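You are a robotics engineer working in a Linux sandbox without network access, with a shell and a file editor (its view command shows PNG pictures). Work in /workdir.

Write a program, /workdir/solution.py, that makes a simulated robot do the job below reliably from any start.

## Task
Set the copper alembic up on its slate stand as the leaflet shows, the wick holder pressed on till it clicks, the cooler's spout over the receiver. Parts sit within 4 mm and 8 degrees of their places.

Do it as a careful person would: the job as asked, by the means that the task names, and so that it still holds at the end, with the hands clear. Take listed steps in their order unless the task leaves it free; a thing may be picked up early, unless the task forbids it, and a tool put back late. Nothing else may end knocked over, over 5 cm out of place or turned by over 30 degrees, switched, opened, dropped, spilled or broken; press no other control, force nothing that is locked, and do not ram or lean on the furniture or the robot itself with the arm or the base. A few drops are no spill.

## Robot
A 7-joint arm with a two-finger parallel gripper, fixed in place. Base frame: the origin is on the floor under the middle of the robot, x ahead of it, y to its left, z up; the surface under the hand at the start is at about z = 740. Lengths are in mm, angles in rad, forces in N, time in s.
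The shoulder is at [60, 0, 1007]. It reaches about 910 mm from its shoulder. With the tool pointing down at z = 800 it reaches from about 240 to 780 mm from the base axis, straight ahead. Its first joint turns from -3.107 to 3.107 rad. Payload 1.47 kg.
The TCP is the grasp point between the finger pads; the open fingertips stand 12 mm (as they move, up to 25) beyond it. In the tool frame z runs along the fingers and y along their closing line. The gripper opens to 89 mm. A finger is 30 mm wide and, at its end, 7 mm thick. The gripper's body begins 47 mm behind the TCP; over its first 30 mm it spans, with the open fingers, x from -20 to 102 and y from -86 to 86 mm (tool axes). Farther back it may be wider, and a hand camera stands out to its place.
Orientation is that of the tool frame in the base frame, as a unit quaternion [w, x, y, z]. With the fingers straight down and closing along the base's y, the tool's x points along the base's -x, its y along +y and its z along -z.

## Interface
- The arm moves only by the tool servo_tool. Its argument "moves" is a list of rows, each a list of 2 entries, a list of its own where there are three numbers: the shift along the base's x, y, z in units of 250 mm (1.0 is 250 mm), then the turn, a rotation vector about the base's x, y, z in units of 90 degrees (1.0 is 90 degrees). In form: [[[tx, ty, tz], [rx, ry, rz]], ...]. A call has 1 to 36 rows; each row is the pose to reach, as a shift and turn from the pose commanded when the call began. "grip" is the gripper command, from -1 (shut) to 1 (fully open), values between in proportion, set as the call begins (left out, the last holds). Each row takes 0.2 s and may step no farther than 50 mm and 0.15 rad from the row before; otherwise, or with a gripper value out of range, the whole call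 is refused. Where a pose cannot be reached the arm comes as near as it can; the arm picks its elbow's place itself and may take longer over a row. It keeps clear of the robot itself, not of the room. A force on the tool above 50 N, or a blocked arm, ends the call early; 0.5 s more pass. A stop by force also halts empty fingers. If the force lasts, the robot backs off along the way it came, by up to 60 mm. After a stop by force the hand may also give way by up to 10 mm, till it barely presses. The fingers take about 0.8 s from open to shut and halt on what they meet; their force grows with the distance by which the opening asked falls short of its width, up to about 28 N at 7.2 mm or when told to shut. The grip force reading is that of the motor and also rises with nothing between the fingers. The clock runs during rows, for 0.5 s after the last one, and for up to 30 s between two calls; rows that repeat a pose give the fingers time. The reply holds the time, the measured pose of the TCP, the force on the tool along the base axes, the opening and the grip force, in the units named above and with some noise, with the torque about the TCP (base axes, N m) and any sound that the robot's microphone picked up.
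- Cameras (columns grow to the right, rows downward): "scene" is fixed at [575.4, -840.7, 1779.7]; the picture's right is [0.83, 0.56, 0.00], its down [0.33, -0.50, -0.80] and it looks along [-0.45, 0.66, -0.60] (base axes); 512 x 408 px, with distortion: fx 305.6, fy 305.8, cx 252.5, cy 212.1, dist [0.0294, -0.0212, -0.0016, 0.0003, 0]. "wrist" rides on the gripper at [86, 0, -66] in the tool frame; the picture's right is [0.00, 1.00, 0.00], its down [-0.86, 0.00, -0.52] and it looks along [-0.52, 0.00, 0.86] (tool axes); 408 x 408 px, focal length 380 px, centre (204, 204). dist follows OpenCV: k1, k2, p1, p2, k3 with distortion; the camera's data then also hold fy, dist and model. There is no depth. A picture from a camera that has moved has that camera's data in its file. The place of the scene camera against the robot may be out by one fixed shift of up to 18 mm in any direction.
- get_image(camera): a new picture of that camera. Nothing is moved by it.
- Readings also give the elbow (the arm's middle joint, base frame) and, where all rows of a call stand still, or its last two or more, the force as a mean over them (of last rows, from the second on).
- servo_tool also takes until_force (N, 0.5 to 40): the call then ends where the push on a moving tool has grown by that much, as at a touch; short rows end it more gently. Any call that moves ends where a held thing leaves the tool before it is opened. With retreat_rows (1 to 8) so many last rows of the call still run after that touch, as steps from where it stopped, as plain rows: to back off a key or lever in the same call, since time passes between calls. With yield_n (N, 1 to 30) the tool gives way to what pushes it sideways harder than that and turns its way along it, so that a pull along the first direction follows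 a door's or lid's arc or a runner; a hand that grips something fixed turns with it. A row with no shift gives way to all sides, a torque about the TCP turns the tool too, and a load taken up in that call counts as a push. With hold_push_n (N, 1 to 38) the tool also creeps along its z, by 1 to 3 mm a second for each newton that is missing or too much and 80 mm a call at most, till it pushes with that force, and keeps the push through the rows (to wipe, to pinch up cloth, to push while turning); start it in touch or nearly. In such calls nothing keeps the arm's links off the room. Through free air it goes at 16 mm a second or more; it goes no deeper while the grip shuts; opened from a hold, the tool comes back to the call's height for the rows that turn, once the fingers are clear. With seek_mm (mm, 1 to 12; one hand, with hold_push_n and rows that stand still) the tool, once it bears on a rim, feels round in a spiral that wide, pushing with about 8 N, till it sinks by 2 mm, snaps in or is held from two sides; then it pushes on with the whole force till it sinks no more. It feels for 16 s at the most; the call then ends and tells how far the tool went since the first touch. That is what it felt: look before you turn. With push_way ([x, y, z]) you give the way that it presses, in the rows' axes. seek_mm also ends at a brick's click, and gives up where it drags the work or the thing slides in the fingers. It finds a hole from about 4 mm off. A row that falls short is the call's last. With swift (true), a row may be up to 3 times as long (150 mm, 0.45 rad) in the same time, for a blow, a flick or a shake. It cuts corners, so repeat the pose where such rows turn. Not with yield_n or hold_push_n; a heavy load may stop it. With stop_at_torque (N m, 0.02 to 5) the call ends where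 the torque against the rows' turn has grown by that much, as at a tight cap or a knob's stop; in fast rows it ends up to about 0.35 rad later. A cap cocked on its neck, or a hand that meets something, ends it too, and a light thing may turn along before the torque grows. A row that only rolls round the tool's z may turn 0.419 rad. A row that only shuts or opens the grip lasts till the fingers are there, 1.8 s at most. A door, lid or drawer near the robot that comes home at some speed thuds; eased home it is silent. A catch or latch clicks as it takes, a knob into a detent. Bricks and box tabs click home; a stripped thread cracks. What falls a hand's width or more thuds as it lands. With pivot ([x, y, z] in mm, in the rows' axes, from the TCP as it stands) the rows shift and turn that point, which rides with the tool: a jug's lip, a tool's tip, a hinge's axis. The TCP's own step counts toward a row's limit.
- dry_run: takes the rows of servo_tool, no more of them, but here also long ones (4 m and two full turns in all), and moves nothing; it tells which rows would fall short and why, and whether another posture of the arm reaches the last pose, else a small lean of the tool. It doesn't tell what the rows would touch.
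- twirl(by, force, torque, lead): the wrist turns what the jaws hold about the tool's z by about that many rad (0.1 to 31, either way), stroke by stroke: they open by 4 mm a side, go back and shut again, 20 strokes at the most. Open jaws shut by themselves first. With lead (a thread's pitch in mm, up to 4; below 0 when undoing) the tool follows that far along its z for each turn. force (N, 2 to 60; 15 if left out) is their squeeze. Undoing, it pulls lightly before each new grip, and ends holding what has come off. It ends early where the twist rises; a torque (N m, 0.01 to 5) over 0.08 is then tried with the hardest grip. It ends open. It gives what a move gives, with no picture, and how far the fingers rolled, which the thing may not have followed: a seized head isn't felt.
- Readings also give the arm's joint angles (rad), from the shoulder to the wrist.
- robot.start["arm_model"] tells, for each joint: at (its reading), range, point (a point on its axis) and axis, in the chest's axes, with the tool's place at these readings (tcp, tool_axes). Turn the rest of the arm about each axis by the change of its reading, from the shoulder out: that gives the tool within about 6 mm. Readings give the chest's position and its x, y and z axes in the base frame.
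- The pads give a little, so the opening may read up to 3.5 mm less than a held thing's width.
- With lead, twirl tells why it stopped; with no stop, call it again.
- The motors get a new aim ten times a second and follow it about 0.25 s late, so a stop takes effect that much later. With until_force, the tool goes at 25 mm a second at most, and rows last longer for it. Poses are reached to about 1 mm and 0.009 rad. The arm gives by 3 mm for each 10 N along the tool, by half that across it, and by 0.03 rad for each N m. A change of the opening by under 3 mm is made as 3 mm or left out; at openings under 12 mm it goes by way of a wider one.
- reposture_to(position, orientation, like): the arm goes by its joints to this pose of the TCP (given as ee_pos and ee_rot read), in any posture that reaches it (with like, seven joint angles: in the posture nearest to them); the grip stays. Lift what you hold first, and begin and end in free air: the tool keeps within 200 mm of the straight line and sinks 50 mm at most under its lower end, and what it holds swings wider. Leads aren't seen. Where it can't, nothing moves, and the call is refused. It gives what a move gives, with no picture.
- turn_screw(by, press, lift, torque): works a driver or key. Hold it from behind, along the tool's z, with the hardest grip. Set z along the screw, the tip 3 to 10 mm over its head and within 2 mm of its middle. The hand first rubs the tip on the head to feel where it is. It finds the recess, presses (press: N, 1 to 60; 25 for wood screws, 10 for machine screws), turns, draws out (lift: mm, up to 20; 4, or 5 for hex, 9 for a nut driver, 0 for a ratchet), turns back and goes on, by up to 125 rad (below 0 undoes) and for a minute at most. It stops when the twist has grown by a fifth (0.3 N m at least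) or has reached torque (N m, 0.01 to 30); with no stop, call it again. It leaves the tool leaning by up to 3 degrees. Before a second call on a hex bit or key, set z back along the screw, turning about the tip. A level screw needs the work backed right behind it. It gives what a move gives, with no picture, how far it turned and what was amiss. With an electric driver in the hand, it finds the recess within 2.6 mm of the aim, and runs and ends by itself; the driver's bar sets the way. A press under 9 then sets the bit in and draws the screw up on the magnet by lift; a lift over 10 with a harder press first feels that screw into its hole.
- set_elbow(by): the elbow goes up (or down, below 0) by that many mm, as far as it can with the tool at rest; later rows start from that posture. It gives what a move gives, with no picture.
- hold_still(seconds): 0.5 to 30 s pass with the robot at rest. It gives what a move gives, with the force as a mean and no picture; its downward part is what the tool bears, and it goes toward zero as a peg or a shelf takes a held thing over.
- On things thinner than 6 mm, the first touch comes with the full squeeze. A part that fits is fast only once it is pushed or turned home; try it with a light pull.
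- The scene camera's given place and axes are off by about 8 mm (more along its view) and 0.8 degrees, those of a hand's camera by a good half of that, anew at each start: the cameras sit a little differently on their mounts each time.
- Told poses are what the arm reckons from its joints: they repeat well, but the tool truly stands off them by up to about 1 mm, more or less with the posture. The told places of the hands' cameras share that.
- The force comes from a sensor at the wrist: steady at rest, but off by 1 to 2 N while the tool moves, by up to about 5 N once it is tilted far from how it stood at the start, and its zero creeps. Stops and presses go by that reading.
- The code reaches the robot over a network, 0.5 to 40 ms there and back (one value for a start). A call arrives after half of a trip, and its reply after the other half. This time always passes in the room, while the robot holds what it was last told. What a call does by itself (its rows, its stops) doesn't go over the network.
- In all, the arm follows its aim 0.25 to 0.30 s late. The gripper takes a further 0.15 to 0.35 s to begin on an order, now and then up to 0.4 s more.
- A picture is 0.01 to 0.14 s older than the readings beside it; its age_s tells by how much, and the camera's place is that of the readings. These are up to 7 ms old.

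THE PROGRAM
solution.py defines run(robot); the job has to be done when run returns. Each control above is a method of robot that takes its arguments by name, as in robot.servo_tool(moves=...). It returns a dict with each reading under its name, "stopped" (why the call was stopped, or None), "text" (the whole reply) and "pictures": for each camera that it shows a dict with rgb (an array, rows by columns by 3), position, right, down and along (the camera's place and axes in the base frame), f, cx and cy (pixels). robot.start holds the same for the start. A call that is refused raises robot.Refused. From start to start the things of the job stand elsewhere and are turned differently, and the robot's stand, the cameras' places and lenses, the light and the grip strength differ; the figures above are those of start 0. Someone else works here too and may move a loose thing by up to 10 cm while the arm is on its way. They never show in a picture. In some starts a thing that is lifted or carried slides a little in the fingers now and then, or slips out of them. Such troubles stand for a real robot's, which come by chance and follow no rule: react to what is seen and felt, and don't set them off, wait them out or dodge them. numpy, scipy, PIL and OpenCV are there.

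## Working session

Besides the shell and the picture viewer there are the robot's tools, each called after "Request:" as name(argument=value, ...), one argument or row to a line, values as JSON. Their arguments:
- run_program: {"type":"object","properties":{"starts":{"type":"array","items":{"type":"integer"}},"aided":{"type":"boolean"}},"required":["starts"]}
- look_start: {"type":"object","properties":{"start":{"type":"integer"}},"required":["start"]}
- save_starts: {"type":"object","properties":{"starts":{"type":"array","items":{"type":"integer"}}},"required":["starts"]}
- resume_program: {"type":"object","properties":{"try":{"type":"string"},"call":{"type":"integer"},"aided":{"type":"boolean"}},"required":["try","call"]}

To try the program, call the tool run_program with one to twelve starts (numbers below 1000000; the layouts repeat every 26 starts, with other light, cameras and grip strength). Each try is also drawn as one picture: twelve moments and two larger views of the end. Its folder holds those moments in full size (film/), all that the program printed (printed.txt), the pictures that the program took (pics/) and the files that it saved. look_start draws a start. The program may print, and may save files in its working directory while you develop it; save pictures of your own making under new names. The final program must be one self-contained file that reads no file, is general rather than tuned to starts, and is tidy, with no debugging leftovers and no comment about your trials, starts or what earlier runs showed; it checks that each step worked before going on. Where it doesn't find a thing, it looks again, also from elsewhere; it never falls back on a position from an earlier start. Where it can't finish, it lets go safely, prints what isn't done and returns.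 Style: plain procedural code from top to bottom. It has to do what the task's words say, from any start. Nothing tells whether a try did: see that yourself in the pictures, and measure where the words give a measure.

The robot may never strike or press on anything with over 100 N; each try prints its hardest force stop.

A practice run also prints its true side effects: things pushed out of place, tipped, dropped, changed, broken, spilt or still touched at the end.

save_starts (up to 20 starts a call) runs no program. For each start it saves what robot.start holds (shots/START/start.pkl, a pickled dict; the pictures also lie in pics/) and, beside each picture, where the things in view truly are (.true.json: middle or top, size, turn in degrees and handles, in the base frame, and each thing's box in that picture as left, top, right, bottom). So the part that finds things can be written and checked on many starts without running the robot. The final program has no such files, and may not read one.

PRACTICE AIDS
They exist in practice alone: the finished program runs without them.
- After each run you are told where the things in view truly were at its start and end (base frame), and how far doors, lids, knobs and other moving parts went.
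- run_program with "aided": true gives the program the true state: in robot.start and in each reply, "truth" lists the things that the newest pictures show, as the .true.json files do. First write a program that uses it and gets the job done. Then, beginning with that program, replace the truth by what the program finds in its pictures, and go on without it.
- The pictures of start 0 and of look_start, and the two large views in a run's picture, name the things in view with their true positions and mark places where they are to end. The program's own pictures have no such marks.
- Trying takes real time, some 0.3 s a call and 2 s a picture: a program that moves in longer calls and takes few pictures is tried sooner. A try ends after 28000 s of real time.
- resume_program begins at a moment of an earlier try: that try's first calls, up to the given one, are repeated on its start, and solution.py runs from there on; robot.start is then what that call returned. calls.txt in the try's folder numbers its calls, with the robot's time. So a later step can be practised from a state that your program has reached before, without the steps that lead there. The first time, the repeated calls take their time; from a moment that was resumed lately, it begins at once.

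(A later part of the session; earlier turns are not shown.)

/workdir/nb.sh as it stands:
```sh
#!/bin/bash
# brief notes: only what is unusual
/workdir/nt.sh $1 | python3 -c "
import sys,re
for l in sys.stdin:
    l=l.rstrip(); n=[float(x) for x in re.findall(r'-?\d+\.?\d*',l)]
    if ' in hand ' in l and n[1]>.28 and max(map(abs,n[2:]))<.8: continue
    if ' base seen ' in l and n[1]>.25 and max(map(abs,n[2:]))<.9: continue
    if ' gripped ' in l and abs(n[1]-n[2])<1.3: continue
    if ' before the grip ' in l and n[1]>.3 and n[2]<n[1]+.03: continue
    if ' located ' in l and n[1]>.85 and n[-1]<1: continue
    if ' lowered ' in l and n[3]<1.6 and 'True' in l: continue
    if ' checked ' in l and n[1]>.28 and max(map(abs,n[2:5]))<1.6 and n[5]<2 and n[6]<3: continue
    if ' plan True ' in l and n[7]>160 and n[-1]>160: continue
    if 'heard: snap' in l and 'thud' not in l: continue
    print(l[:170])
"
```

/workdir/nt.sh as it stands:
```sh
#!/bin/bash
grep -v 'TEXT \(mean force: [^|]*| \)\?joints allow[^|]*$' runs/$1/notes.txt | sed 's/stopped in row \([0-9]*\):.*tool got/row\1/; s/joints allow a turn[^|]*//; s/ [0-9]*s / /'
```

Request:
run_program(
  starts=[29,30,36,37,38,39,41],
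  aided=false,
)

```text
start 29: the program ran to its end; ended at 649 s after 430 calls; force stops 0; side effects: none; picture: runs/020_start29/film.png
truly, at the start (base frame, mm): glass spirit burner middle [483.0, 183.0, 768.0], turned -4.0 degrees; slotted iron stove middle [368.0, 453.0, 784.0], turned -44.0 degrees; round copper boiler middle [267.0, 482.0, 793.0], turned -45.0 degrees; copper herb column middle [189.0, 392.0, 774.0], turned 162.0 degrees; packed herb insert middle [456.0, 516.0, 778.0], turned 13.0 degrees; copper onion dome middle [396.0, 602.0, 785.0], turned -93.0 degrees; blue banded receiver middle [667.0, 190.0, 777.0], turned 11.0 degrees; spouted copper cooler middle [401.0, 244.0, 789.0], turned 53.0 degrees; copper cooling coil middle [651.0, 19.0, 804.0], turned -128.0 degrees; swan neck pipe middle [580.0, 375.0, 817.0], turned -45.0 degrees; brass wick holder middle [505.0, 469.0, 763.0], turned 101.0 degrees; slate alembic stand middle [509.0, 311.0, 801.0], turned -45.0 degrees; alembic parts board middle [502.0, 304.0, 789.0], turned -45.0 degrees
truly, at the end (base frame, mm): slotted iron stove middle [448.0, 371.0, 802.0], turned -59.0 degrees; round copper boiler middle [449.0, 371.0, 869.0], turned -75.0 degrees; copper herb column middle [449.0, 371.0, 929.0], turned 166.0 degrees; copper onion dome middle [450.0, 372.0, 982.0], turned -102.0 degrees; blue banded receiver middle [584.0, 237.0, 795.0], turned 85.0 degrees; spouted copper cooler middle [552.0, 269.0, 874.0], turned -45.0 degrees; copper cooling coil middle [541.0, 280.0, 893.0], turned -99.0 degrees; swan neck pipe middle [496.0, 327.0, 994.0], turned -45.0 degrees
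Trouble: the coil slipped out of the fingers.
The alembic is set up.

start 30: the program ran to its end; ended at 582 s after 386 calls; force stops 0; side effects: none; picture: runs/020_start30/film.png
truly, at the start (base frame, mm): glass spirit burner middle [219.0, 325.0, 768.0], turned 158.0 degrees; slotted iron stove middle [285.0, 492.0, 784.0], turned -76.0 degrees; round copper boiler middle [162.0, 423.0, 793.0], turned -90.0 degrees; copper herb column middle [328.0, 407.0, 781.0], turned -45.0 degrees; packed herb insert middle [385.0, 470.0, 778.0], turned -45.0 degrees; copper onion dome middle [237.0, 664.0, 762.0], turned 46.0 degrees; blue banded receiver middle [614.0, -51.0, 777.0], turned -110.0 degrees; spouted copper cooler middle [722.0, 187.0, 789.0], turned 99.0 degrees; copper cooling coil middle [666.0, 82.0, 804.0], turned -112.0 degrees; swan neck pipe middle [544.0, 340.0, 817.0], turned -45.0 degrees; brass wick holder middle [435.0, 442.0, 763.0], turned -137.0 degrees; slate alembic stand middle [474.0, 276.0, 801.0], turned -45.0 degrees; alembic parts board middle [467.0, 269.0, 789.0], turned -45.0 degrees
truly, at the end (base frame, mm): slotted iron stove middle [414.0, 337.0, 802.0], turned -91.0 degrees; round copper boiler middle [414.0, 337.0, 869.0], turned -120.0 degrees; copper herb column middle [414.0, 338.0, 929.0], turned -64.0 degrees; copper onion dome middle [414.0, 338.0, 982.0], turned -139.0 degrees; blue banded receiver middle [548.0, 203.0, 795.0], turned -44.0 degrees; spouted copper cooler middle [516.0, 233.0, 874.0], turned -45.0 degrees; copper cooling coil middle [506.0, 244.0, 893.0], turned -97.0 degrees; swan neck pipe middle [461.0, 291.0, 994.0], turned -45.0 degrees
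The alembic is set up.

start 36: the program ran to its end; ended at 834 s after 521 calls; force stops 0; side effects: none; picture: runs/020_start36/film.png
truly, at the start (base frame, mm): glass spirit burner middle [344.0, 291.0, 768.0], turned 133.0 degrees; slotted iron stove middle [261.0, 410.0, 784.0], turned -45.0 degrees; round copper boiler middle [256.0, 561.0, 793.0], turned -104.0 degrees; copper herb column middle [143.0, 436.0, 774.0], turned -102.0 degrees; packed herb insert middle [484.0, 513.0, 778.0], turned 168.0 degrees; copper onion dome middle [236.0, 749.0, 763.0], turned -155.0 degrees; blue banded receiver middle [382.0, 246.0, 777.0], turned -138.0 degrees; spouted copper cooler middle [698.0, 254.0, 789.0], turned -53.0 degrees; copper cooling coil middle [657.0, 12.0, 792.0], turned -164.0 degrees; swan neck pipe middle [544.0, 410.0, 817.0], turned -45.0 degrees; slate alembic stand middle [474.0, 347.0, 801.0], turned -45.0 degrees; alembic parts board middle [467.0, 340.0, 789.0], turned -45.0 degrees
truly, at the end (base frame, mm): slotted iron stove middle [414.0, 406.0, 802.0], turned -41.0 degrees; round copper boiler middle [413.0, 406.0, 869.0], turned -119.0 degrees; copper herb column middle [414.0, 406.0, 929.0], turned 75.0 degrees; copper onion dome middle [415.0, 406.0, 982.0], turned 83.0 degrees; blue banded receiver middle [549.0, 273.0, 795.0], turned -168.0 degrees; spouted copper cooler middle [517.0, 304.0, 874.0], turned -45.0 degrees; copper cooling coil middle [507.0, 315.0, 893.0], turned -134.0 degrees; swan neck pipe middle [461.0, 360.0, 994.0], turned -44.0 degrees
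The alembic is set up.

start 37: the program ran to its end; ended at 754 s after 474 calls; force stops 0; side effects: none; picture: runs/020_start37/film.png
truly, at the start (base frame, mm): glass spirit burner middle [463.0, 197.0, 763.0], turned 21.0 degrees; slotted iron stove middle [332.0, 410.0, 784.0], turned -45.0 degrees; round copper boiler middle [232.0, 467.0, 793.0], turned -65.0 degrees; copper herb column middle [322.0, 562.0, 781.0], turned 42.0 degrees; packed herb insert middle [512.0, 508.0, 778.0], turned -128.0 degrees; copper onion dome middle [384.0, 599.0, 785.0], turned -45.0 degrees; blue banded receiver middle [610.0, 114.0, 777.0], turned -28.0 degrees; spouted copper cooler middle [667.0, 16.0, 789.0], turned -128.0 degrees; copper cooling coil middle [745.0, 149.0, 804.0], turned 133.0 degrees; swan neck pipe middle [615.0, 410.0, 817.0], turned -45.0 degrees
truly, at the end (base frame, mm): slotted iron stove middle [484.0, 407.0, 802.0], turned -60.0 degrees; round copper boiler middle [484.0, 407.0, 869.0], turned -95.0 degrees; copper herb column middle [484.0, 407.0, 929.0], turned 28.0 degrees; copper onion dome middle [483.0, 408.0, 982.0], turned -60.0 degrees; blue banded receiver middle [619.0, 272.0, 795.0], turned 17.0 degrees; spouted copper cooler middle [587.0, 305.0, 874.0], turned -45.0 degrees; copper cooling coil middle [576.0, 316.0, 893.0], turned 148.0 degrees; swan neck pipe middle [530.0, 361.0, 994.0], turned -45.0 degrees
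The alembic is set up.

start 38: the program ran to its end; ended at 557 s after 375 calls; force stops 0; side effects: none; picture: runs/020_start38/film.png
truly, at the start (base frame, mm): glass spirit burner middle [575.0, 213.0, 768.0], turned -85.0 degrees; slotted iron stove middle [254.0, 470.0, 784.0], turned -124.0 degrees; round copper boiler middle [196.0, 553.0, 793.0], turned -45.0 degrees; copper herb column middle [369.0, 246.0, 781.0], turned 149.0 degrees; packed herb insert middle [110.0, 530.0, 778.0], turned -139.0 degrees; copper onion dome middle [333.0, 659.0, 785.0], turned -36.0 degrees; blue banded receiver middle [448.0, 91.0, 757.0], turned 45.0 degrees; spouted copper cooler middle [626.0, 265.0, 789.0], turned -45.0 degrees; copper cooling coil middle [623.0, 91.0, 804.0], turned 68.0 degrees; swan neck pipe middle [509.0, 446.0, 817.0], turned -45.0 degrees; brass wick holder middle [417.0, 197.0, 763.0], turned 169.0 degrees; slate alembic stand middle [438.0, 382.0, 801.0], turned -45.0 degrees; alembic parts board middle [431.0, 375.0, 789.0], turned -45.0 degrees
truly, at the end (base frame, mm): slotted iron stove middle [379.0, 442.0, 802.0], turned -140.0 degrees; round copper boiler middle [378.0, 443.0, 869.0], turned -60.0 degrees; copper herb column middle [377.0, 443.0, 929.0], turned 164.0 degrees; copper onion dome middle [377.0, 443.0, 982.0], turned -51.0 degrees; blue banded receiver middle [512.0, 307.0, 795.0], turned 142.0 degrees; spouted copper cooler middle [482.0, 340.0, 874.0], turned -45.0 degrees; copper cooling coil middle [471.0, 351.0, 893.0], turned 97.0 degrees; swan neck pipe middle [424.0, 397.0, 994.0], turned -44.0 degrees
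The alembic is set up.

start 39: the program ran to its end; ended at 696 s after 434 calls; force stops 0; side effects: none; picture: runs/020_start39/film.png
truly, at the start (base frame, mm): glass spirit burner middle [386.0, 135.0, 764.0], turned 27.0 degrees; slotted iron stove middle [190.0, 349.0, 784.0], turned 50.0 degrees; round copper boiler middle [194.0, 508.0, 793.0], turned -118.0 degrees; copper herb column middle [262.0, 429.0, 781.0], turned -132.0 degrees; packed herb insert middle [404.0, 525.0, 778.0], turned 41.0 degrees; copper onion dome middle [394.0, 765.0, 763.0], turned 128.0 degrees; blue banded receiver middle [300.0, 260.0, 777.0], turned -60.0 degrees; spouted copper cooler middle [614.0, 175.0, 789.0], turned 164.0 degrees; copper cooling coil middle [684.0, 111.0, 804.0], turned 49.0 degrees; swan neck pipe middle [509.0, 375.0, 817.0], turned -45.0 degrees; brass wick holder middle [266.0, 315.0, 763.0], turned -31.0 degrees; slate alembic stand middle [438.0, 311.0, 801.0], turned -45.0 degrees; alembic parts board middle [431.0, 304.0, 789.0], turned -45.0 degrees; alembic leaflet middle [612.0, 579.0, 873.0], turned -42.0 degrees
truly, at the end (base frame, mm): slotted iron stove middle [378.0, 371.0, 802.0], turned 35.0 degrees; round copper boiler middle [377.0, 371.0, 869.0], turned -148.0 degrees; copper herb column middle [378.0, 372.0, 929.0], turned -147.0 degrees; copper onion dome middle [378.0, 371.0, 982.0], turned -91.0 degrees; blue banded receiver middle [512.0, 237.0, 795.0], turned 90.0 degrees; spouted copper cooler middle [482.0, 269.0, 874.0], turned -45.0 degrees; copper cooling coil middle [472.0, 279.0, 893.0], turned 79.0 degrees; swan neck pipe middle [425.0, 325.0, 994.0], turned -44.0 degrees
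The alembic is set up.

start 41: the program ran to its end; ended at 926 s after 578 calls; force stops 0; side effects: none; picture: runs/020_start41/film.png
truly, at the start (base frame, mm): glass spirit burner middle [374.0, 261.0, 768.0], turned -68.0 degrees; slotted iron stove middle [205.0, 381.0, 780.0], turned -119.0 degrees; round copper boiler middle [141.0, 555.0, 793.0], turned 121.0 degrees; copper herb column middle [323.0, 602.0, 781.0], turned 71.0 degrees; packed herb insert middle [255.0, 326.0, 771.0], turned 122.0 degrees; copper onion dome middle [267.0, 689.0, 785.0], turned -60.0 degrees; blue banded receiver middle [541.0, 131.0, 777.0], turned -94.0 degrees; spouted copper cooler middle [696.0, 295.0, 789.0], turned 16.0 degrees; copper cooling coil middle [727.0, 81.0, 764.0], turned 42.0 degrees; swan neck pipe middle [509.0, 445.0, 817.0], turned -45.0 degrees
truly, at the end (base frame, mm): slotted iron stove middle [378.0, 441.0, 802.0], turned -105.0 degrees; round copper boiler middle [377.0, 441.0, 869.0], turned 91.0 degrees; copper herb column middle [377.0, 442.0, 929.0], turned 56.0 degrees; copper onion dome middle [377.0, 442.0, 982.0], turned 10.0 degrees; blue banded receiver middle [513.0, 308.0, 795.0], turned -65.0 degrees; spouted copper cooler middle [481.0, 340.0, 874.0], turned -45.0 degrees; copper cooling coil middle [471.0, 351.0, 893.0], turned 82.0 degrees; swan neck pipe middle [424.0, 396.0, 994.0], turned -44.0 degrees
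Trouble: the dome slipped out of the fingers.
Trouble: the coil slipped out of the fingers.
The alembic is set up.
```

```bash
cd /workdir; for s in 29 30 36 37 38 39 41; do echo "== $s"; ./nb.sh 020_start$s; done
```

```text
== 29
40 stand support 0.43
40 surveyed [] []
97 wick holder lowered True [1.10 0.56 5.6] [-0.40 -0.40 1.30] [-0.30 0.00 -0.10]
98 wick holder bore [0.90 0.66 5.2] [-0.07 -0.11 0.01] [-0.20 -0.70 4.90]
99 pressed 10 [-0.10 0.00 -0.40] [-0.80 -1.20 9.4]
100 pressed 15 [-0.70 -0.60 -6.0] [-1.40 -0.90 14.1]
123 stove in hand 0.43 [0.53 0.05 -1.54] [0.00 -0.85 0.00]
127 stove lowered True [0.46 0.37 2.69] [-0.30 0.30 -1.80] [-0.80 -0.20 -2.00]
128 stove bore [0.46 0.47 2.59] [-0.04 -0.04 -0.10] [-0.50 -0.10 0.50]
169 column located 1.03 <[198.9 403.0 751.1] t30.8>
169 column plan True 0.63 46 17 <[183.9 388.0 792.8] t171.7> <[2.20 2.22 46.7] t157.5>
175 column gripped 44.5 46 [-0.50 -0.30 0.60]
261 receiver base seen 0.47 [-0.10 -0.96 0.00]
296 cooler lowered True [0.40 -0.10 9.8] [-0.60 -0.60 -0.90] [-0.30 -0.30 -1.10]
297 cooler bore [0.30 0.20 -0.59] [0.08 -0.05 0.02] [-2.00 -1.50 3.30]
316 STOPPED servo_tool stopped in row 7: the held thing left the tool; the commanded pose is now the measured one
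316 TROUBLE the coil slipped out of the fingers
360 surveyed [burner wick holder stove boiler column herb insert dome receiver cooler] []
== 30
41 stand support 0.42
41 surveyed [] []
87 wick holder lowered True [0.37 0.23 7.4] [-0.30 0.60 1.10] [-0.20 1.00 -0.60]
88 wick holder bore [0.27 0.23 6.7] [0.24 -0.13 0.01] [0.20 1.00 3.50]
89 pressed 10 [0.30 0.30 -1.20] [-0.30 0.40 8.6]
90 pressed 15 [0.70 0.50 -2.70] [-1.10 0.60 13.6]
91 pressed 20 [0.90 0.80 -3.50] [-1.40 0.40 18.4]
92 pressed 20 [1.20 1.00 -3.60] [-1.40 0.20 18.7]
98 fingertips [0.05 0.45 5.4]
99 pressed 10 [0.50 0.10 -0.40] [-0.10 0.30 10.4]
100 pressed 16 [0.60 0.20 -1.20] [-0.80 -0.40 15.2]
101 pressed 22 [0.40 -0.20 -5.1] [-2.80 -1.20 23.6]
127 stove bore [0.28 0.71 0.93] [-0.01 -0.13 -0.00] [1.00 0.90 0.00]
155 boiler bore [-0.16 0.38 0.83] [-0.02 -0.06 -0.00] [0.10 0.60 -0.10]
171 column before the grip 0.04 0.09 <[327.6 407.4 751.8] t0.0>
178 column searched <[306.3 470.0 752.5] t0.0>
239 dome located 1.04 <[257.1 644.0 778.0] t118.2>
239 dome plan True 8.0 56 17 <[238.2 658.1 778.2] t148.4> <[5.0 -10.4 20.5] t90.0>
249 REFUSED reposture_to it found no way there; nothing moved
== 36
41 stand support 0.43
41 surveyed [] []
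79 wick holder gripped 10.5 22 [-0.50 0.00 0.30]
86 wick holder located -0.08 <[420.6 552.3 751.2] t0.0>
92 wick holder searched <[358.5 561.3 750.5] t0.0>
110 wick holder lowered True [0.50 0.17 7.6] [0.00 -0.20 1.30] [-0.20 -0.20 0.00]
111 wick holder bore [0.40 -0.03 6.7] [0.19 -0.28 -0.01] [0.10 -0.60 4.60]
112 wick holder bore [0.40 -0.03 6.3] [0.29 -0.23 -0.00] [0.10 -0.60 4.60]
113 pressed 10 [0.20 -0.10 -0.50] [0.40 0.40 9.6]
114 pressed 15 [0.20 -0.20 -1.00] [-0.50 -0.60 15.4]
115 pressed 20 [0.10 0.10 -1.30] [-1.30 -1.30 19.7]
116 pressed 20 [0.10 0.10 -1.30] [-1.30 -1.30 19.7]
122 fingertips [-0.00 0.16 -5.2]
123 pressed 10 [0.50 0.00 -2.90] [-0.40 0.10 10.2]
124 pressed 16 [0.50 0.00 -3.00] [-0.60 -1.30 16.2]
125 pressed 22 [0.40 0.00 -3.00] [-0.70 -1.20 21.2]
126 pressed 28 [0.40 -0.10 -3.10] [-1.70 -1.70 28.1]
127 pressed 33 [0.60 0.00 -3.20] [-1.70 -2.90 34.5]
128 pressed 38 [1.00 -0.20 -3.20] [-2.50 -3.20 38.6]
129 pressed 38 [0.70 -0.20 -3.40] [-1.30 -1.30 37.8]
130 STOPPED servo_tool stopped in row 4: the held thing left the tool; the commanded pose is now the measured one
135 wick holder checked 0.26 [2.61 -0.49 -2.64] 0.73 0
139 wick holder located 0.51 <[416.0 404.9 792.0] t2.8>
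145 wick holder searched <[264.4 446.2 754.4] t56.7>
151 wick holder located 1.04 <[263.6 445.6 756.3] t57.2>
155 wick holder needs room from stove 1.00 True
181 wick holder located 1.07 <[263.6 445.5 756.3] t57.5>
181 wick holder plan True 3.68 22 17 <[252.6 452.2 786.7] t145.0> <[15.6 -10.5 27.2] t157.5>
195 wick holder lowered True [0.23 0.06 7.4] [0.10 -0.10 1.70] [0.40 -0.10 -0.10]
196 wick holder bore [0.33 0.16 6.9] [0.03 0.22 -0.11] [-0.50 -0.90 4.60]
197 pressed 10 [0.50 0.30 -1.40] [-1.00 -1.00 10.8]
198 pressed 15 [0.60 0.30 -1.80] [-0.80 -0.40 13.8]
199 pressed 20 [0.80 0.40 -3.50] [-0.80 -0.40 19.3]
200 pressed 20 [0.90 0.50 -3.60] [-0.90 -0.70 19.8]
206 fingertips [0.40 -0.04 6.3]
207 pressed 10 [0.10 -0.10 -0.30] [-1.00 -0.80 10.6]
208 pressed 16 [-0.20 -0.40 -1.40] [-1.10 -0.80 15.8]
209 pressed 22 [-0.60 0.10 -2.30] [-1.20 -2.10 22.2]
210 pressed 28 [-0.70 0.00 -5.7] [-1.70 -2.50 29.2]
232 stove in hand 0.44 [1.08 0.01 -0.94] [0.15 -0.66 0.00]
236 stove lowered True [-0.01 0.22 2.31] [0.30 -0.10 -1.10] [0.40 0.00 -1.10]
237 stove bore [-0.01 0.22 2.21] [-0.09 0.02 -0.00] [0.80 0.80 1.20]
265 boiler bore [-0.38 0.12 0.93] [-0.03 -0.20 0.00] [0.90 1.30 3.10]
279 column located 1.02 <[152.0 444.0 746.7] t25.7>
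279 column plan True 0.53 46 17 <[139.6 431.7 790.1] t176.8> <[2.22 2.20 46.7] t157.5>
290 column in hand 0.42 [0.18 0.04 7.4] [-0.15 4.96 -0.06]
295 column bore [0.85 0.10 1.03] [-0.28 0.19 0.13] [0.30 0.40 4.60]
342 dome located 1.03 <[254.6 726.7 777.2] t118.3>
342 dome plan False 1.29 56 17 <[242.3 738.3 778.7] t166.1> <[1.83 -9.4 14.1] t56.3>
364 dome located 1.09 <[197.2 505.4 788.8] t117.8>
364 dome plan True 5.9 56 17 <[214.0 478.8 788.6] t107.2> <[6.3 -13.1 28.0] t135.0>
379 dome base seen 0.40 [0.96 0.02 0.02]
404 narrow route 8.0
487 pipe in hand 0.38 [-0.37 -0.11 -4.69] [-0.06 -0.68 0.12]
490 pipe in hand 0.36 [9.2 0.57 -1.16] [-0.44 5.9 0.00]
494 pipe lowered True [0.12 0.05 5.4] [0.00 0.10 0.60] [0.20 -0.20 0.10]
495 pipe bore [-0.08 0.85 3.89] [-1.19 -0.84 -0.04] [-0.20 0.70 3.20]
496 pipe bore [-0.28 0.95 3.49] [-1.30 -1.41 -0.01] [-1.10 0.40 4.40]
== 37
44 stand support 0.43
44 surveyed [] []
50 burner located 0.85 <[467.7 202.3 749.5] t28.0>
66 burner bore [0.25 0.24 1.07] [0.00 -0.09 0.00] [0.60 0.30 2.90]
93 wick holder lowered True [0.39 0.18 7.1] [0.10 -0.20 0.90] [0.10 -0.10 -0.30]
94 wick holder bore [0.49 0.48 6.4] [0.22 -0.11 0.00] [0.30 -0.60 4.00]
95 wick holder bore [0.49 0.48 6.3] [0.22 -0.11 0.00] [0.40 -0.60 4.00]
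96 pressed 10 [0.60 0.20 -0.50] [-0.90 -0.70 9.1]
97 pressed 15 [0.70 0.60 -0.60] [-0.80 -1.20 14.7]
98 pressed 20 [0.90 0.60 -0.80] [-1.80 -1.50 19.7]
99 pressed 20 [0.80 0.50 -0.80] [-0.40 -0.50 19.0]
105 fingertips [0.22 0.14 -5.4]
106 pressed 10 [0.50 0.30 -3.70] [0.00 -0.50 10.1]
107 pressed 16 [0.60 0.10 -3.80] [-1.10 -0.60 15.5]
108 pressed 22 [0.70 0.30 -3.90] [-0.90 -1.20 21.7]
109 pressed 28 [0.80 0.20 -4.00] [-2.30 -1.60 27.2]
110 pressed 33 [0.70 0.10 -4.00] [-1.80 -2.00 33.5]
111 pressed 38 [0.80 0.00 -4.10] [-2.40 -2.10 37.5]
112 pressed 38 [0.80 0.00 -4.10] [-2.50 -2.00 37.4]
118 wick holder checked 0.28 [0.67 1.19 -6.3] 0.53 0
122 wick holder located 0.54 <[485.1 406.8 788.1] t2.0>
128 wick holder searched <[416.4 372.3 757.4] t54.8>
136 wick holder located 1.00 <[416.7 373.2 758.3] t57.1>
136 wick holder plan False 5.8 22 17 <[398.9 374.3 787.1] t167.4> <[14.0 5.8 30.2] t123.7>
145 REFUSED reposture_to it found no way there; nothing moved
179 wick holder lowered True [0.30 0.46 7.3] [-0.50 -0.60 0.70] [-0.30 -0.40 -0.80]
180 wick holder bore [0.10 0.36 6.7] [0.16 -0.16 0.05] [0.10 -0.60 3.80]
181 pressed 10 [0.00 0.10 -1.00] [-0.40 -0.30 9.0]
182 pressed 15 [0.40 0.40 -1.70] [-1.10 -1.70 14.3]
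183 pressed 20 [0.90 0.40 -3.20] [-0.70 -0.60 19.0]
184 pressed 20 [0.90 0.40 -3.20] [-0.50 -0.60 18.8]
190 fingertips [0.42 0.54 6.1]
191 pressed 10 [3.90 3.50 -1.20] [1.30 0.80 10.6]
192 pressed 16 [4.10 3.30 -2.20] [-0.90 -0.40 15.2]
193 pressed 22 [4.80 3.90 -2.90] [-1.90 -1.60 21.6]
194 pressed 28 [5.2 4.50 -6.5] [-1.60 -2.30 27.1]
212 stove in hand 0.41 [0.94 0.30 -0.69] [-0.03 -0.68 0.00]
219 stove lowered True [0.29 0.38 1.90] [-0.20 0.00 -1.80] [-0.20 0.30 -2.10]
220 stove bore [0.39 0.38 1.80] [-0.18 0.06 0.00] [0.30 0.20 1.80]
290 narrow route 11.5
== 38
44 stand support 0.41
44 surveyed [] []
98 wick holder lowered True [-0.17 -0.13 6.7] [-0.40 -0.30 1.20] [-0.20 0.40 0.00]
99 wick holder bore [-0.07 -0.03 6.2] [0.23 -0.01 0.10] [-0.60 0.30 4.70]
100 pressed 10 [-0.20 0.00 -0.90] [-1.20 -1.00 11.0]
101 pressed 15 [-0.40 0.00 -2.70] [-1.00 -1.90 15.6]
102 pressed 20 [-0.10 0.00 -6.3] [-0.50 -0.40 19.4]
157 boiler bore [-0.31 0.37 1.23] [-0.04 -0.04 0.16] [0.60 0.30 0.00]
251 receiver located 0.88 <[465.1 108.8 756.7] t90.8>
251 receiver plan True 4.62 36 17 <[437.5 72.3 773.8] t121.7> <[14.9 10.8 45.3] t146.2>
259 receiver gripped 34.5 36 [0.30 2.00 -1.80]
261 receiver in hand 0.42 [0.92 -0.21 0.85] [0.08 0.64 -0.03]
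262 REFUSED reposture_to it found no way there; nothing moved
270 receiver bore [0.49 0.15 1.21] [-0.10 0.37 -0.04] [1.80 1.70 3.30]
== 39
40 stand support 0.41
46 surveyed [] []
54 burner located 0.80 <[392.3 140.9 750.8] t32.1>
54 burner plan True 2.09 22 17 <[379.4 128.2 797.6] t170.4> <[6.7 6.8 49.3] t157.5>
66 burner in hand 0.31 [-1.08 0.02 1.12] [-0.02 -0.28 0.01]
70 burner lowered True [-0.17 0.42 5.2] [-1.00 -0.50 -0.20] [-0.70 0.10 -0.70]
71 burner bore [-0.67 0.02 0.72] [-0.52 0.02 -0.07] [-1.40 -0.80 3.80]
101 wick holder lowered True [0.29 0.51 7.3] [0.50 0.10 1.70] [0.30 0.30 0.00]
102 wick holder bore [0.59 0.61 6.7] [0.11 -0.04 -0.14] [0.50 -0.20 5.6]
103 pressed 10 [0.00 0.20 -0.70] [0.70 -0.20 8.7]
104 pressed 15 [0.40 0.40 -1.20] [-0.40 -1.00 15.1]
105 pressed 20 [0.40 0.50 -1.40] [-0.20 -1.00 19.3]
106 pressed 20 [0.20 0.40 -3.10] [-0.20 -1.30 19.6]
112 fingertips [0.11 0.25 10.3]
118 wick holder checked 0.34 [-1.67 -0.84 4.38] 20.1 0
124 wick holder located 0.84 <[378.8 372.6 800.4] t24.1>
124 wick holder plan True 2.48 22 17 <[373.1 365.7 832.5] t178.4> <[-0.56 4.90 33.0] t157.5>
134 wick holder base seen 0.11 [-0.09 0.32 -0.00]
138 wick holder lowered True [0.39 -0.14 7.8] [0.10 -0.30 0.90] [-0.20 0.00 -0.70]
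139 wick holder bore [0.59 -0.04 7.3] [-0.08 -0.13 -0.04] [-0.50 -0.70 3.40]
140 pressed 10 [-0.10 0.30 -1.30] [0.20 -0.60 9.0]
141 pressed 15 [0.10 0.80 -1.80] [-1.70 -1.00 13.2]
142 pressed 20 [0.60 0.80 -3.40] [-1.70 -1.50 18.2]
143 pressed 20 [0.40 0.70 -3.40] [-1.10 -1.00 19.4]
149 fingertips [0.91 0.25 6.6]
150 pressed 10 [2.70 2.60 -1.30] [1.80 0.90 9.8]
151 pressed 16 [4.70 3.70 -2.50] [0.90 0.80 16.1]
152 pressed 22 [4.40 3.70 -6.7] [0.50 0.60 17.2]
173 stove in hand 0.40 [0.88 0.26 -2.02] [-0.01 -0.98 0.00]
177 stove lowered True [0.09 0.54 2.67] [1.00 1.50 -1.40] [0.30 0.40 -1.80]
178 stove bore [0.29 0.64 2.37] [-0.03 0.12 -0.10] [0.40 0.60 0.40]
206 boiler bore [-0.01 -0.15 1.04] [-0.01 0.22 0.00] [0.10 0.00 0.70]
279 dome located 1.00 <[376.9 787.6 779.7] t119.6>
279 dome plan True 9.2 56 17 <[382.1 768.0 784.5] t138.9> <[-11.0 11.1 13.9] t90.0>
324 narrow route 5.0
351 cooler gripped 56.0 58 [0.30 -0.20 0.30]
== 41
44 stand support 0.40
44 surveyed [] []
63 burner bore [-0.08 0.40 0.99] [0.04 -0.24 0.00] [-0.40 -1.00 5.0]
85 wick holder base seen 0.31 [-0.45 -0.95 0.02]
89 wick holder lowered True [0.24 0.49 7.3] [-0.10 -0.10 1.80] [0.00 0.00 0.30]
90 wick holder bore [0.24 0.39 6.9] [0.18 -0.00 0.01] [-0.10 -0.40 5.4]
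91 pressed 10 [0.20 0.00 -1.00] [-0.40 -1.00 10.1]
92 pressed 15 [0.70 0.60 -2.50] [-0.50 -1.30 14.6]
93 pressed 20 [0.90 0.70 -3.40] [-1.80 -1.60 20.7]
94 pressed 20 [1.00 0.60 -3.50] [-0.50 0.00 19.8]
100 fingertips [0.21 0.66 5.1]
101 pressed 10 [0.00 0.40 -0.50] [-0.50 -0.90 10.5]
102 pressed 16 [0.50 0.20 -1.20] [-1.30 -0.80 17.0]
103 pressed 22 [0.50 0.60 -5.0] [-1.40 -1.30 22.7]
115 stove located 0.94 <[213.0 389.0 750.9] t20.6>
123 stove in hand 0.45 [0.70 0.03 -0.92] [-0.03 0.22 -0.00]
129 stove lowered True [-0.19 -0.54 2.11] [0.20 -0.20 -1.40] [0.30 -0.20 -1.70]
130 stove bore [0.41 0.16 1.61] [0.23 -0.03 -0.18] [1.30 0.70 2.00]
158 boiler bore [-0.09 0.08 1.14] [-0.12 0.05 -0.11] [0.10 0.20 0.80]
170 column located -0.12 <[323.2 604.6 752.4] t0.0>
176 column searched <[295.0 531.9 752.9] t0.0>
210 herb insert located 0.95 <[263.7 335.1 748.9] t28.1>
210 herb insert plan True 1.78 13.0 17 <[241.7 312.9 807.5] t151.9> <[0.00 0.00 66.4] t180.0>
226 herb insert bore [0.07 0.14 0.93] [0.18 -0.07 0.00] [0.60 -0.30 4.40]
245 STOPPED servo_tool stopped in row 8: the held thing left the tool; the commanded pose is now the measured one
245 TROUBLE the dome slipped out of the fingers
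319 surveyed [burner wick holder stove boiler column herb insert] []
328 dome located 0.88 <[174.0 775.3 779.9] t118.5>
328 dome plan False 1.59 56 17 <[183.1 786.8 781.0] t159.6> <[-2.27 -7.9 12.3] t45.0>
350 dome located 0.96 <[196.2 538.6 791.9] t118.9>
350 dome plan True 6.1 56 17 <[170.6 520.1 791.1] t106.1> <[11.8 8.5 28.0] t135.0>
362 REFUSED reposture_to it found no way there; nothing moved
437 coil located 0.81 <[692.5 119.3 765.6] t91.2>
437 coil plan False 5.6 16 17 <[749.9 49.0 781.8] t160.6> <[-15.6 10.1 90.3] t101.2>
447 STOPPED reposture_to the held thing left the tool; the commanded pose is now the measured one
447 TROUBLE the coil slipped out of the fingers
492 coil checked 0.18 [-1.18 -3.50 13.1] 6.5 0
507 surveyed [burner wick holder stove boiler column herb insert dome receiver cooler] []
539 pipe located 0.77 <[509.8 445.7 754.8] t0.4>
```

View /workdir/runs/020_start41/film.png

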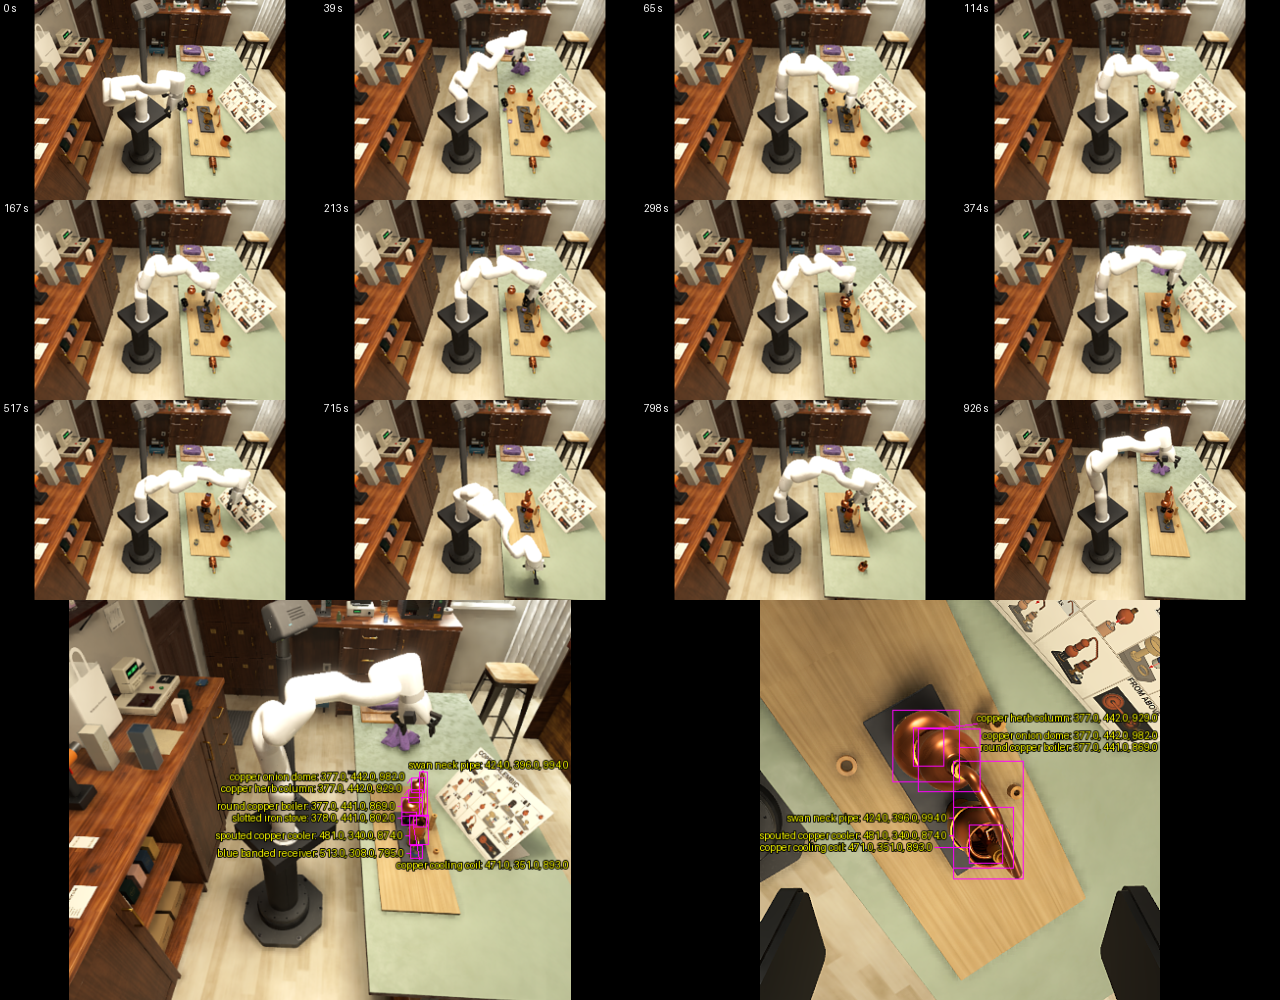

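```bash
cd /workdir && cat calls.py | head -20; python3 calls.py 020_start36 103 131; echo; python3 calls.py 020_start37 88 107; echo; python3 calls.py 020_start39 98 114
```

```text
import pickle,sys,numpy as np
from scipy.spatial.transform import Rotation as R
np.set_printoptions(precision=2,suppress=True,linewidth=200,floatmode='fixed',sign=' ')
L=pickle.load(open(f'runs/{sys.argv[1]}/log.pkl','rb')); p=None
rot=lambda r:R.from_quat(np.roll(r['ee_rot'],-1))
for i,(n,k,r) in enumerate(L[:int(sys.argv[3])+1]):
    if 'ee_pos' not in r: continue
    if i>=int(sys.argv[2]):
        d=np.array(r['ee_pos'])-p['ee_pos']; t=(rot(r)*rot(p).inv()).as_rotvec()*1000
        if n=='servo_tool':
            m=np.array(k['moves'][-1]); print(i,len(k['moves']),'ask',m[0]*250,(m[1]*1570.8).round().astype(int),'got',d,t.round().astype(int),'F',np.array(r['wrist_force']),'o',r['opening'],{a:round(b,2) if isinstance(b,float) else b for a,b in k.items() if a!='moves'},'STOP' if r['stopped'] else '')
        else: print(i,n,np.array(r['ee_pos'])-k.get('position',0))
    p=r
103 8 ask [  0.00   0.00  45.00] [ 0  0  0] got [ 0.30 -0.30 44.80] [ 0  0  0] F [ 0.00  0.10  0.30] o 22.0 {} 
105 reposture_to [ 0.02  1.30 -0.27]
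107 1 ask [-0.08  0.23  0.05] [ 0  0  0] got [ 0.10 -1.40 -0.10] [ 0  0  0] F [-0.20 -0.20  0.00] o 22.0 {} 
108 3 ask [  0.00   0.00 -19.00] [ 0  0  0] got [  0.10   0.10 -18.70] [ 0  0  0] F [-0.40 -0.10  0.20] o 22.0 {'until_force': 4} 
109 1 ask [-0.14  0.10  0.00] [ 0  0  0] got [ 0.10  0.00  0.30] [ 0  0  0] F [-0.30 -0.10  0.30] o 22.0 {} 
110 13 ask [  0.00   0.00 -18.50] [ 0  0  0] got [ 0.10  0.40 -4.10] [ 0  0  0] F [ 0.00 -0.20  1.30] o 22.0 {'until_force': 3.5} STOP
111 11 ask [ 0.00  0.00  0.00] [ 0  0  0] got [-0.10 -0.20 -0.90] [ 3 -5  0] F [ 0.10 -0.60  4.60] o 22.0 {'hold_push_n': 5.0, 'push_way': [0, 0, -1], 'yield_n': 1} 
112 11 ask [ 0.00  0.00  0.00] [ 0  0  0] got [ 0.00  0.00 -0.40] [ 2  1  0] F [ 0.10 -0.60  4.60] o 22.0 {'hold_push_n': 5.0, 'push_way': [0, 0, -1], 'yield_n': 1} 
113 11 ask [ 0.00  0.00  0.00] [ 0  0  0] got [ 0.20 -0.10 -0.50] [ 3 -3  0] F [ 0.40  0.40  9.60] o 22.0 {'hold_push_n': 10.0, 'push_way': [0, 0, -1], 'yield_n': 1.0} 
114 11 ask [ 0.00  0.00  0.00] [ 0  0  0] got [ 0.00 -0.10 -0.50] [ 3 -3  3] F [-0.50 -0.60 15.40] o 22.0 {'hold_push_n': 15.0, 'push_way': [0, 0, -1], 'yield_n': 1.5} 
115 11 ask [ 0.00  0.00  0.00] [ 0  0  0] got [-0.10  0.30 -0.30] [ 2 -4  0] F [-1.30 -1.30 19.70] o 22.0 {'hold_push_n': 20.0, 'push_way': [0, 0, -1], 'yield_n': 2.0} 
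116 11 ask [ 0.00  0.00  0.00] [ 0  0  0] got [ 0.00  0.00  0.00] [ 0  0  0] F [-1.30 -1.30 19.70] o 22.0 {'hold_push_n': 20.0, 'push_way': [0, 0, -1], 'yield_n': 2.0} 
117 1 ask [ 0.00  0.00  5.91] [ 0  0  0] got [-0.10 -0.20  0.10] [-1  2  0] F [  1.60   1.90  11.50] o 22.0 {} 
118 1 ask [ 0.00  0.00  0.00] [ 0  0  0] got [-0.50  0.00  1.70] [ 0  0  0] F [ 0.10  0.00  0.40] o 39.7 {'grip': -0.12} 
119 7 ask [-7.75 -9.02 53.70] [ 0  0  0] got [-11.00 -13.00  43.30] [-14   7  -1] F [-0.10 -0.30  0.20] o 39.7 {} 
120 reposture_to [-0.50  0.66  0.33]
121 1 ask [ 0.00  0.00  0.00] [ 0  0  0] got [ 0.10  0.00  0.00] [ 0  0  0] F [-0.20  0.20  0.40] o 10.5 {'grip': -0.77} 
122 20 ask [  0.00   0.00 -40.00] [ 0  0  0] got [  0.40  -0.50 -40.50] [ 0  0  0] F [-0.40 -0.20  0.00] o 10.5 {'until_force': 3.5} 
123 11 ask [ 0.00  0.00  0.00] [ 0  0  0] got [ 0.50  0.00 -2.90] [ 6  2  0] F [-0.40  0.10 10.20] o 10.5 {'hold_push_n': 10.4, 'push_way': [0, 0, -1], 'yield_n': 1.0} 
124 11 ask [ 0.00  0.00  0.00] [ 0  0  0] got [ 0.00  0.00 -0.10] [ 1 -2  0] F [-0.60 -1.30 16.20] o 10.5 {'hold_push_n': 16.4, 'push_way': [0, 0, -1], 'yield_n': 1.6} 
125 11 ask [ 0.00  0.00  0.00] [ 0  0  0] got [-0.10  0.00  0.00] [ 0 -6  0] F [-0.70 -1.20 21.20] o 10.5 {'hold_push_n': 22.4, 'push_way': [0, 0, -1], 'yield_n': 2.2} 
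126 11 ask [ 0.00  0.00  0.00] [ 0  0  0] got [ 0.00 -0.10 -0.10] [ 5 -2  0] F [-1.70 -1.70 28.10] o 10.8 {'hold_push_n': 28.4, 'push_way': [0, 0, -1], 'yield_n': 2.8} 
127 11 ask [ 0.00  0.00  0.00] [ 0  0  0] got [ 0.20  0.10 -0.10] [-2  4 -3] F [-1.70 -2.90 34.50] o 10.8 {'hold_push_n': 33.4, 'push_way': [0, 0, -1], 'yield_n': 3.3} 
128 11 ask [ 0.00  0.00  0.00] [ 0  0  0] got [ 0.40 -0.20  0.00] [ 3 -3 -4] F [-2.50 -3.20 38.60] o 7.8 {'hold_push_n': 38.0, 'push_way': [0, 0, -1], 'yield_n': 3.8} 
129 11 ask [ 0.00  0.00  0.00] [ 0  0  0] got [-0.30  0.00 -0.20] [-4  0  8] F [-1.30 -1.30 37.80] o 7.8 {'hold_push_n': 38.0, 'push_way': [0, 0, -1], 'yield_n': 3.8} 
130 7 ask [-0.86 -0.19 54.79] [-9  7 -2] got [-8.00 -7.30  1.00] [-27  28   0] F [ 0.20  0.00  0.90] o 9.6 {} STOP
131 reposture_to [-0.41 -0.13 -0.46]

88 reposture_to [ 0.18  0.03  0.29]
90 1 ask [-0.21  0.25  0.09] [ 0  0  1] got [-0.10  0.10 -0.10] [ 3 -1  0] F [ 0.10 -0.10 -0.30] o 21.6 {} 
91 3 ask [  0.00   0.00 -19.00] [ 0  0  0] got [ -0.50  -0.10 -18.90] [ 0  0  0] F [ 0.00 -0.20 -0.40] o 21.6 {'until_force': 4} 
92 1 ask [ 0.10  0.06  0.00] [ 0  0  0] got [ 0.10  0.00  0.30] [ 0  0  0] F [-0.10 -0.30 -0.40] o 21.6 {} 
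93 13 ask [  0.00   0.00 -18.50] [ 0  0  0] got [ 0.50  0.40 -4.90] [ 0  0  0] F [ 0.10 -0.20  0.90] o 21.6 {'until_force': 3.5} STOP
94 11 ask [ 0.00  0.00  0.00] [ 0  0  0] got [ 0.10  0.30 -0.70] [ 1 -2  0] F [ 0.30 -0.60  4.00] o 21.6 {'hold_push_n': 4.7, 'push_way': [0, 0, -1], 'yield_n': 1} 
95 11 ask [ 0.00  0.00  0.00] [ 0  0  0] got [ 0.00  0.00 -0.10] [ 0  0  0] F [ 0.40 -0.60  4.00] o 21.6 {'hold_push_n': 4.7, 'push_way': [0, 0, -1], 'yield_n': 1} 
96 11 ask [ 0.00  0.00  0.00] [ 0  0  0] got [ 0.60  0.20 -0.50] [ 4 -3  0] F [-0.90 -0.70  9.10] o 21.6 {'hold_push_n': 9.7, 'push_way': [0, 0, -1], 'yield_n': 1.0} 
97 11 ask [ 0.00  0.00  0.00] [ 0  0  0] got [ 0.10  0.40 -0.10] [ 1 -6  0] F [-0.80 -1.20 14.70] o 21.6 {'hold_push_n': 14.7, 'push_way': [0, 0, -1], 'yield_n': 1.5} 
98 11 ask [ 0.00  0.00  0.00] [ 0  0  0] got [ 0.20  0.00 -0.20] [ 4 -4  0] F [-1.80 -1.50 19.70] o 21.6 {'hold_push_n': 19.7, 'push_way': [0, 0, -1], 'yield_n': 2.0} 
99 11 ask [ 0.00  0.00  0.00] [ 0  0  0] got [-0.10 -0.10  0.00] [ 1 -2 -2] F [-0.40 -0.50 19.00] o 21.6 {'hold_push_n': 19.7, 'push_way': [0, 0, -1], 'yield_n': 2.0} 
100 1 ask [ 0.00  0.00  5.79] [ 0  0  0] got [-0.10 -0.10  0.00] [-4  3  2] F [  1.30   1.30  12.20] o 21.6 {} 
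101 1 ask [ 0.00  0.00  0.00] [ 0  0  0] got [-0.20  0.10  1.30] [ 0  0  0] F [-0.20 -0.20 -0.30] o 38.4 {'grip': -0.12} 
102 7 ask [-7.46 -9.32 53.69] [ 0  0  0] got [-11.10 -13.10  41.50] [-14  13   1] F [ 0.00 -0.10 -0.20] o 38.4 {} 
103 reposture_to [ 0.12  0.14  0.76]
104 1 ask [ 0.00  0.00  0.00] [ 0  0  0] got [-0.10 -0.20 -1.20] [ 0  0  0] F [-0.10  0.00 -0.30] o 9.2 {'grip': -0.77} 
105 20 ask [  0.00   0.00 -40.00] [ 0  0  0] got [  0.20   0.20 -40.00] [ 0  0  0] F [ 0.00  0.10 -0.10] o 9.2 {'until_force': 3.5} 
106 11 ask [ 0.00  0.00  0.00] [ 0  0  0] got [ 0.50  0.30 -3.70] [ 1 -8 -2] F [ 0.00 -0.50 10.10] o 9.2 {'hold_push_n': 9.7, 'push_way': [0, 0, -1], 'yield_n': 1.0} 
107 11 ask [ 0.00  0.00  0.00] [ 0  0  0] got [ 0.10 -0.20 -0.10] [ 3 -1  0] F [-1.10 -0.60 15.50] o 9.2 {'hold_push_n': 15.7, 'push_way': [0, 0, -1], 'yield_n': 1.6} 

98 1 ask [-0.13 -0.35  0.06] [ 0  0  1] got [-0.50  0.10  0.40] [ 2  0 -2] F [ 0.30  0.30  0.00] o 21.6 {} 
99 3 ask [  0.00   0.00 -19.00] [ 0  0  0] got [ -0.40  -0.50 -18.70] [ 0  0  0] F [ 0.50  0.00  0.00] o 21.6 {'until_force': 4} 
100 1 ask [ 0.05 -0.05  0.00] [ 0  0  0] got [ 0.00 -0.10  0.30] [ 0  0  0] F [ 0.50  0.10  0.00] o 21.6 {} 
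101 13 ask [  0.00   0.00 -18.50] [ 0  0  0] got [ 0.40  0.50 -4.80] [ 0  0  0] F [ 0.50  0.10  1.70] o 21.6 {'until_force': 3.5} STOP
102 11 ask [ 0.00  0.00  0.00] [ 0  0  0] got [ 0.30  0.10 -0.60] [ 2  0  0] F [ 0.50 -0.20  5.60] o 21.6 {'hold_push_n': 5.0, 'push_way': [0, 0, -1], 'yield_n': 1} 
103 11 ask [ 0.00  0.00  0.00] [ 0  0  0] got [ 0.00  0.20 -0.70] [ 4 -3  2] F [ 0.70 -0.20  8.70] o 21.6 {'hold_push_n': 10.0, 'push_way': [0, 0, -1], 'yield_n': 1.0} 
104 11 ask [ 0.00  0.00  0.00] [ 0  0  0] got [ 0.40  0.20 -0.50] [ 2 -2  0] F [-0.40 -1.00 15.10] o 21.6 {'hold_push_n': 15.0, 'push_way': [0, 0, -1], 'yield_n': 1.5} 
105 11 ask [ 0.00  0.00  0.00] [ 0  0  0] got [ 0.00  0.10 -0.20] [ 3 -5  0] F [-0.20 -1.00 19.30] o 21.6 {'hold_push_n': 20.0, 'push_way': [0, 0, -1], 'yield_n': 2.0} 
106 11 ask [ 0.00  0.00  0.00] [ 0  0  0] got [-0.20 -0.10 -1.70] [ 0  0  0] F [-0.20 -1.30 19.60] o 21.6 {'hold_push_n': 20.0, 'push_way': [0, 0, -1], 'yield_n': 2.0} 
107 1 ask [ 0.00  0.00  5.88] [ 0  0  0] got [-0.30 -0.40  0.10] [ 2  0  2] F [ 2.80  3.50  8.10] o 21.6 {} 
108 1 ask [ 0.00  0.00  0.00] [ 0  0  0] got [-0.10  0.00  0.30] [ 0  0  0] F [ 0.50 -0.20  0.30] o 38.4 {'grip': -0.12} 
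109 7 ask [ 9.92 -3.43 53.99] [ 0  0  0] got [ 7.50 -6.80 47.60] [-11  14  -3] F [ 0.60 -0.30 -0.10] o 38.8 {} 
110 reposture_to [-0.09  0.35  0.70]
111 1 ask [ 0.00  0.00  0.00] [ 0  0  0] got [-0.10  0.10  0.00] [-8 -8  0] F [ 0.40 -0.30 -0.10] o 9.2 {'grip': -0.77} 
112 20 ask [  0.00   0.00 -40.00] [ 0  0  0] got [  0.30  -0.20 -25.40] [ 0  2  0] F [ 0.30 -0.30  0.90] o 9.2 {'until_force': 3.5} STOP
113 4 ask [  0.00   0.00  24.80] [ 0  0  0] got [-0.10  0.00 24.70] [ 0 -2  0] F [-0.10  0.20 -0.40] o 9.2 {} 
114 reposture_to [ 0.25 -0.24  0.45]
```

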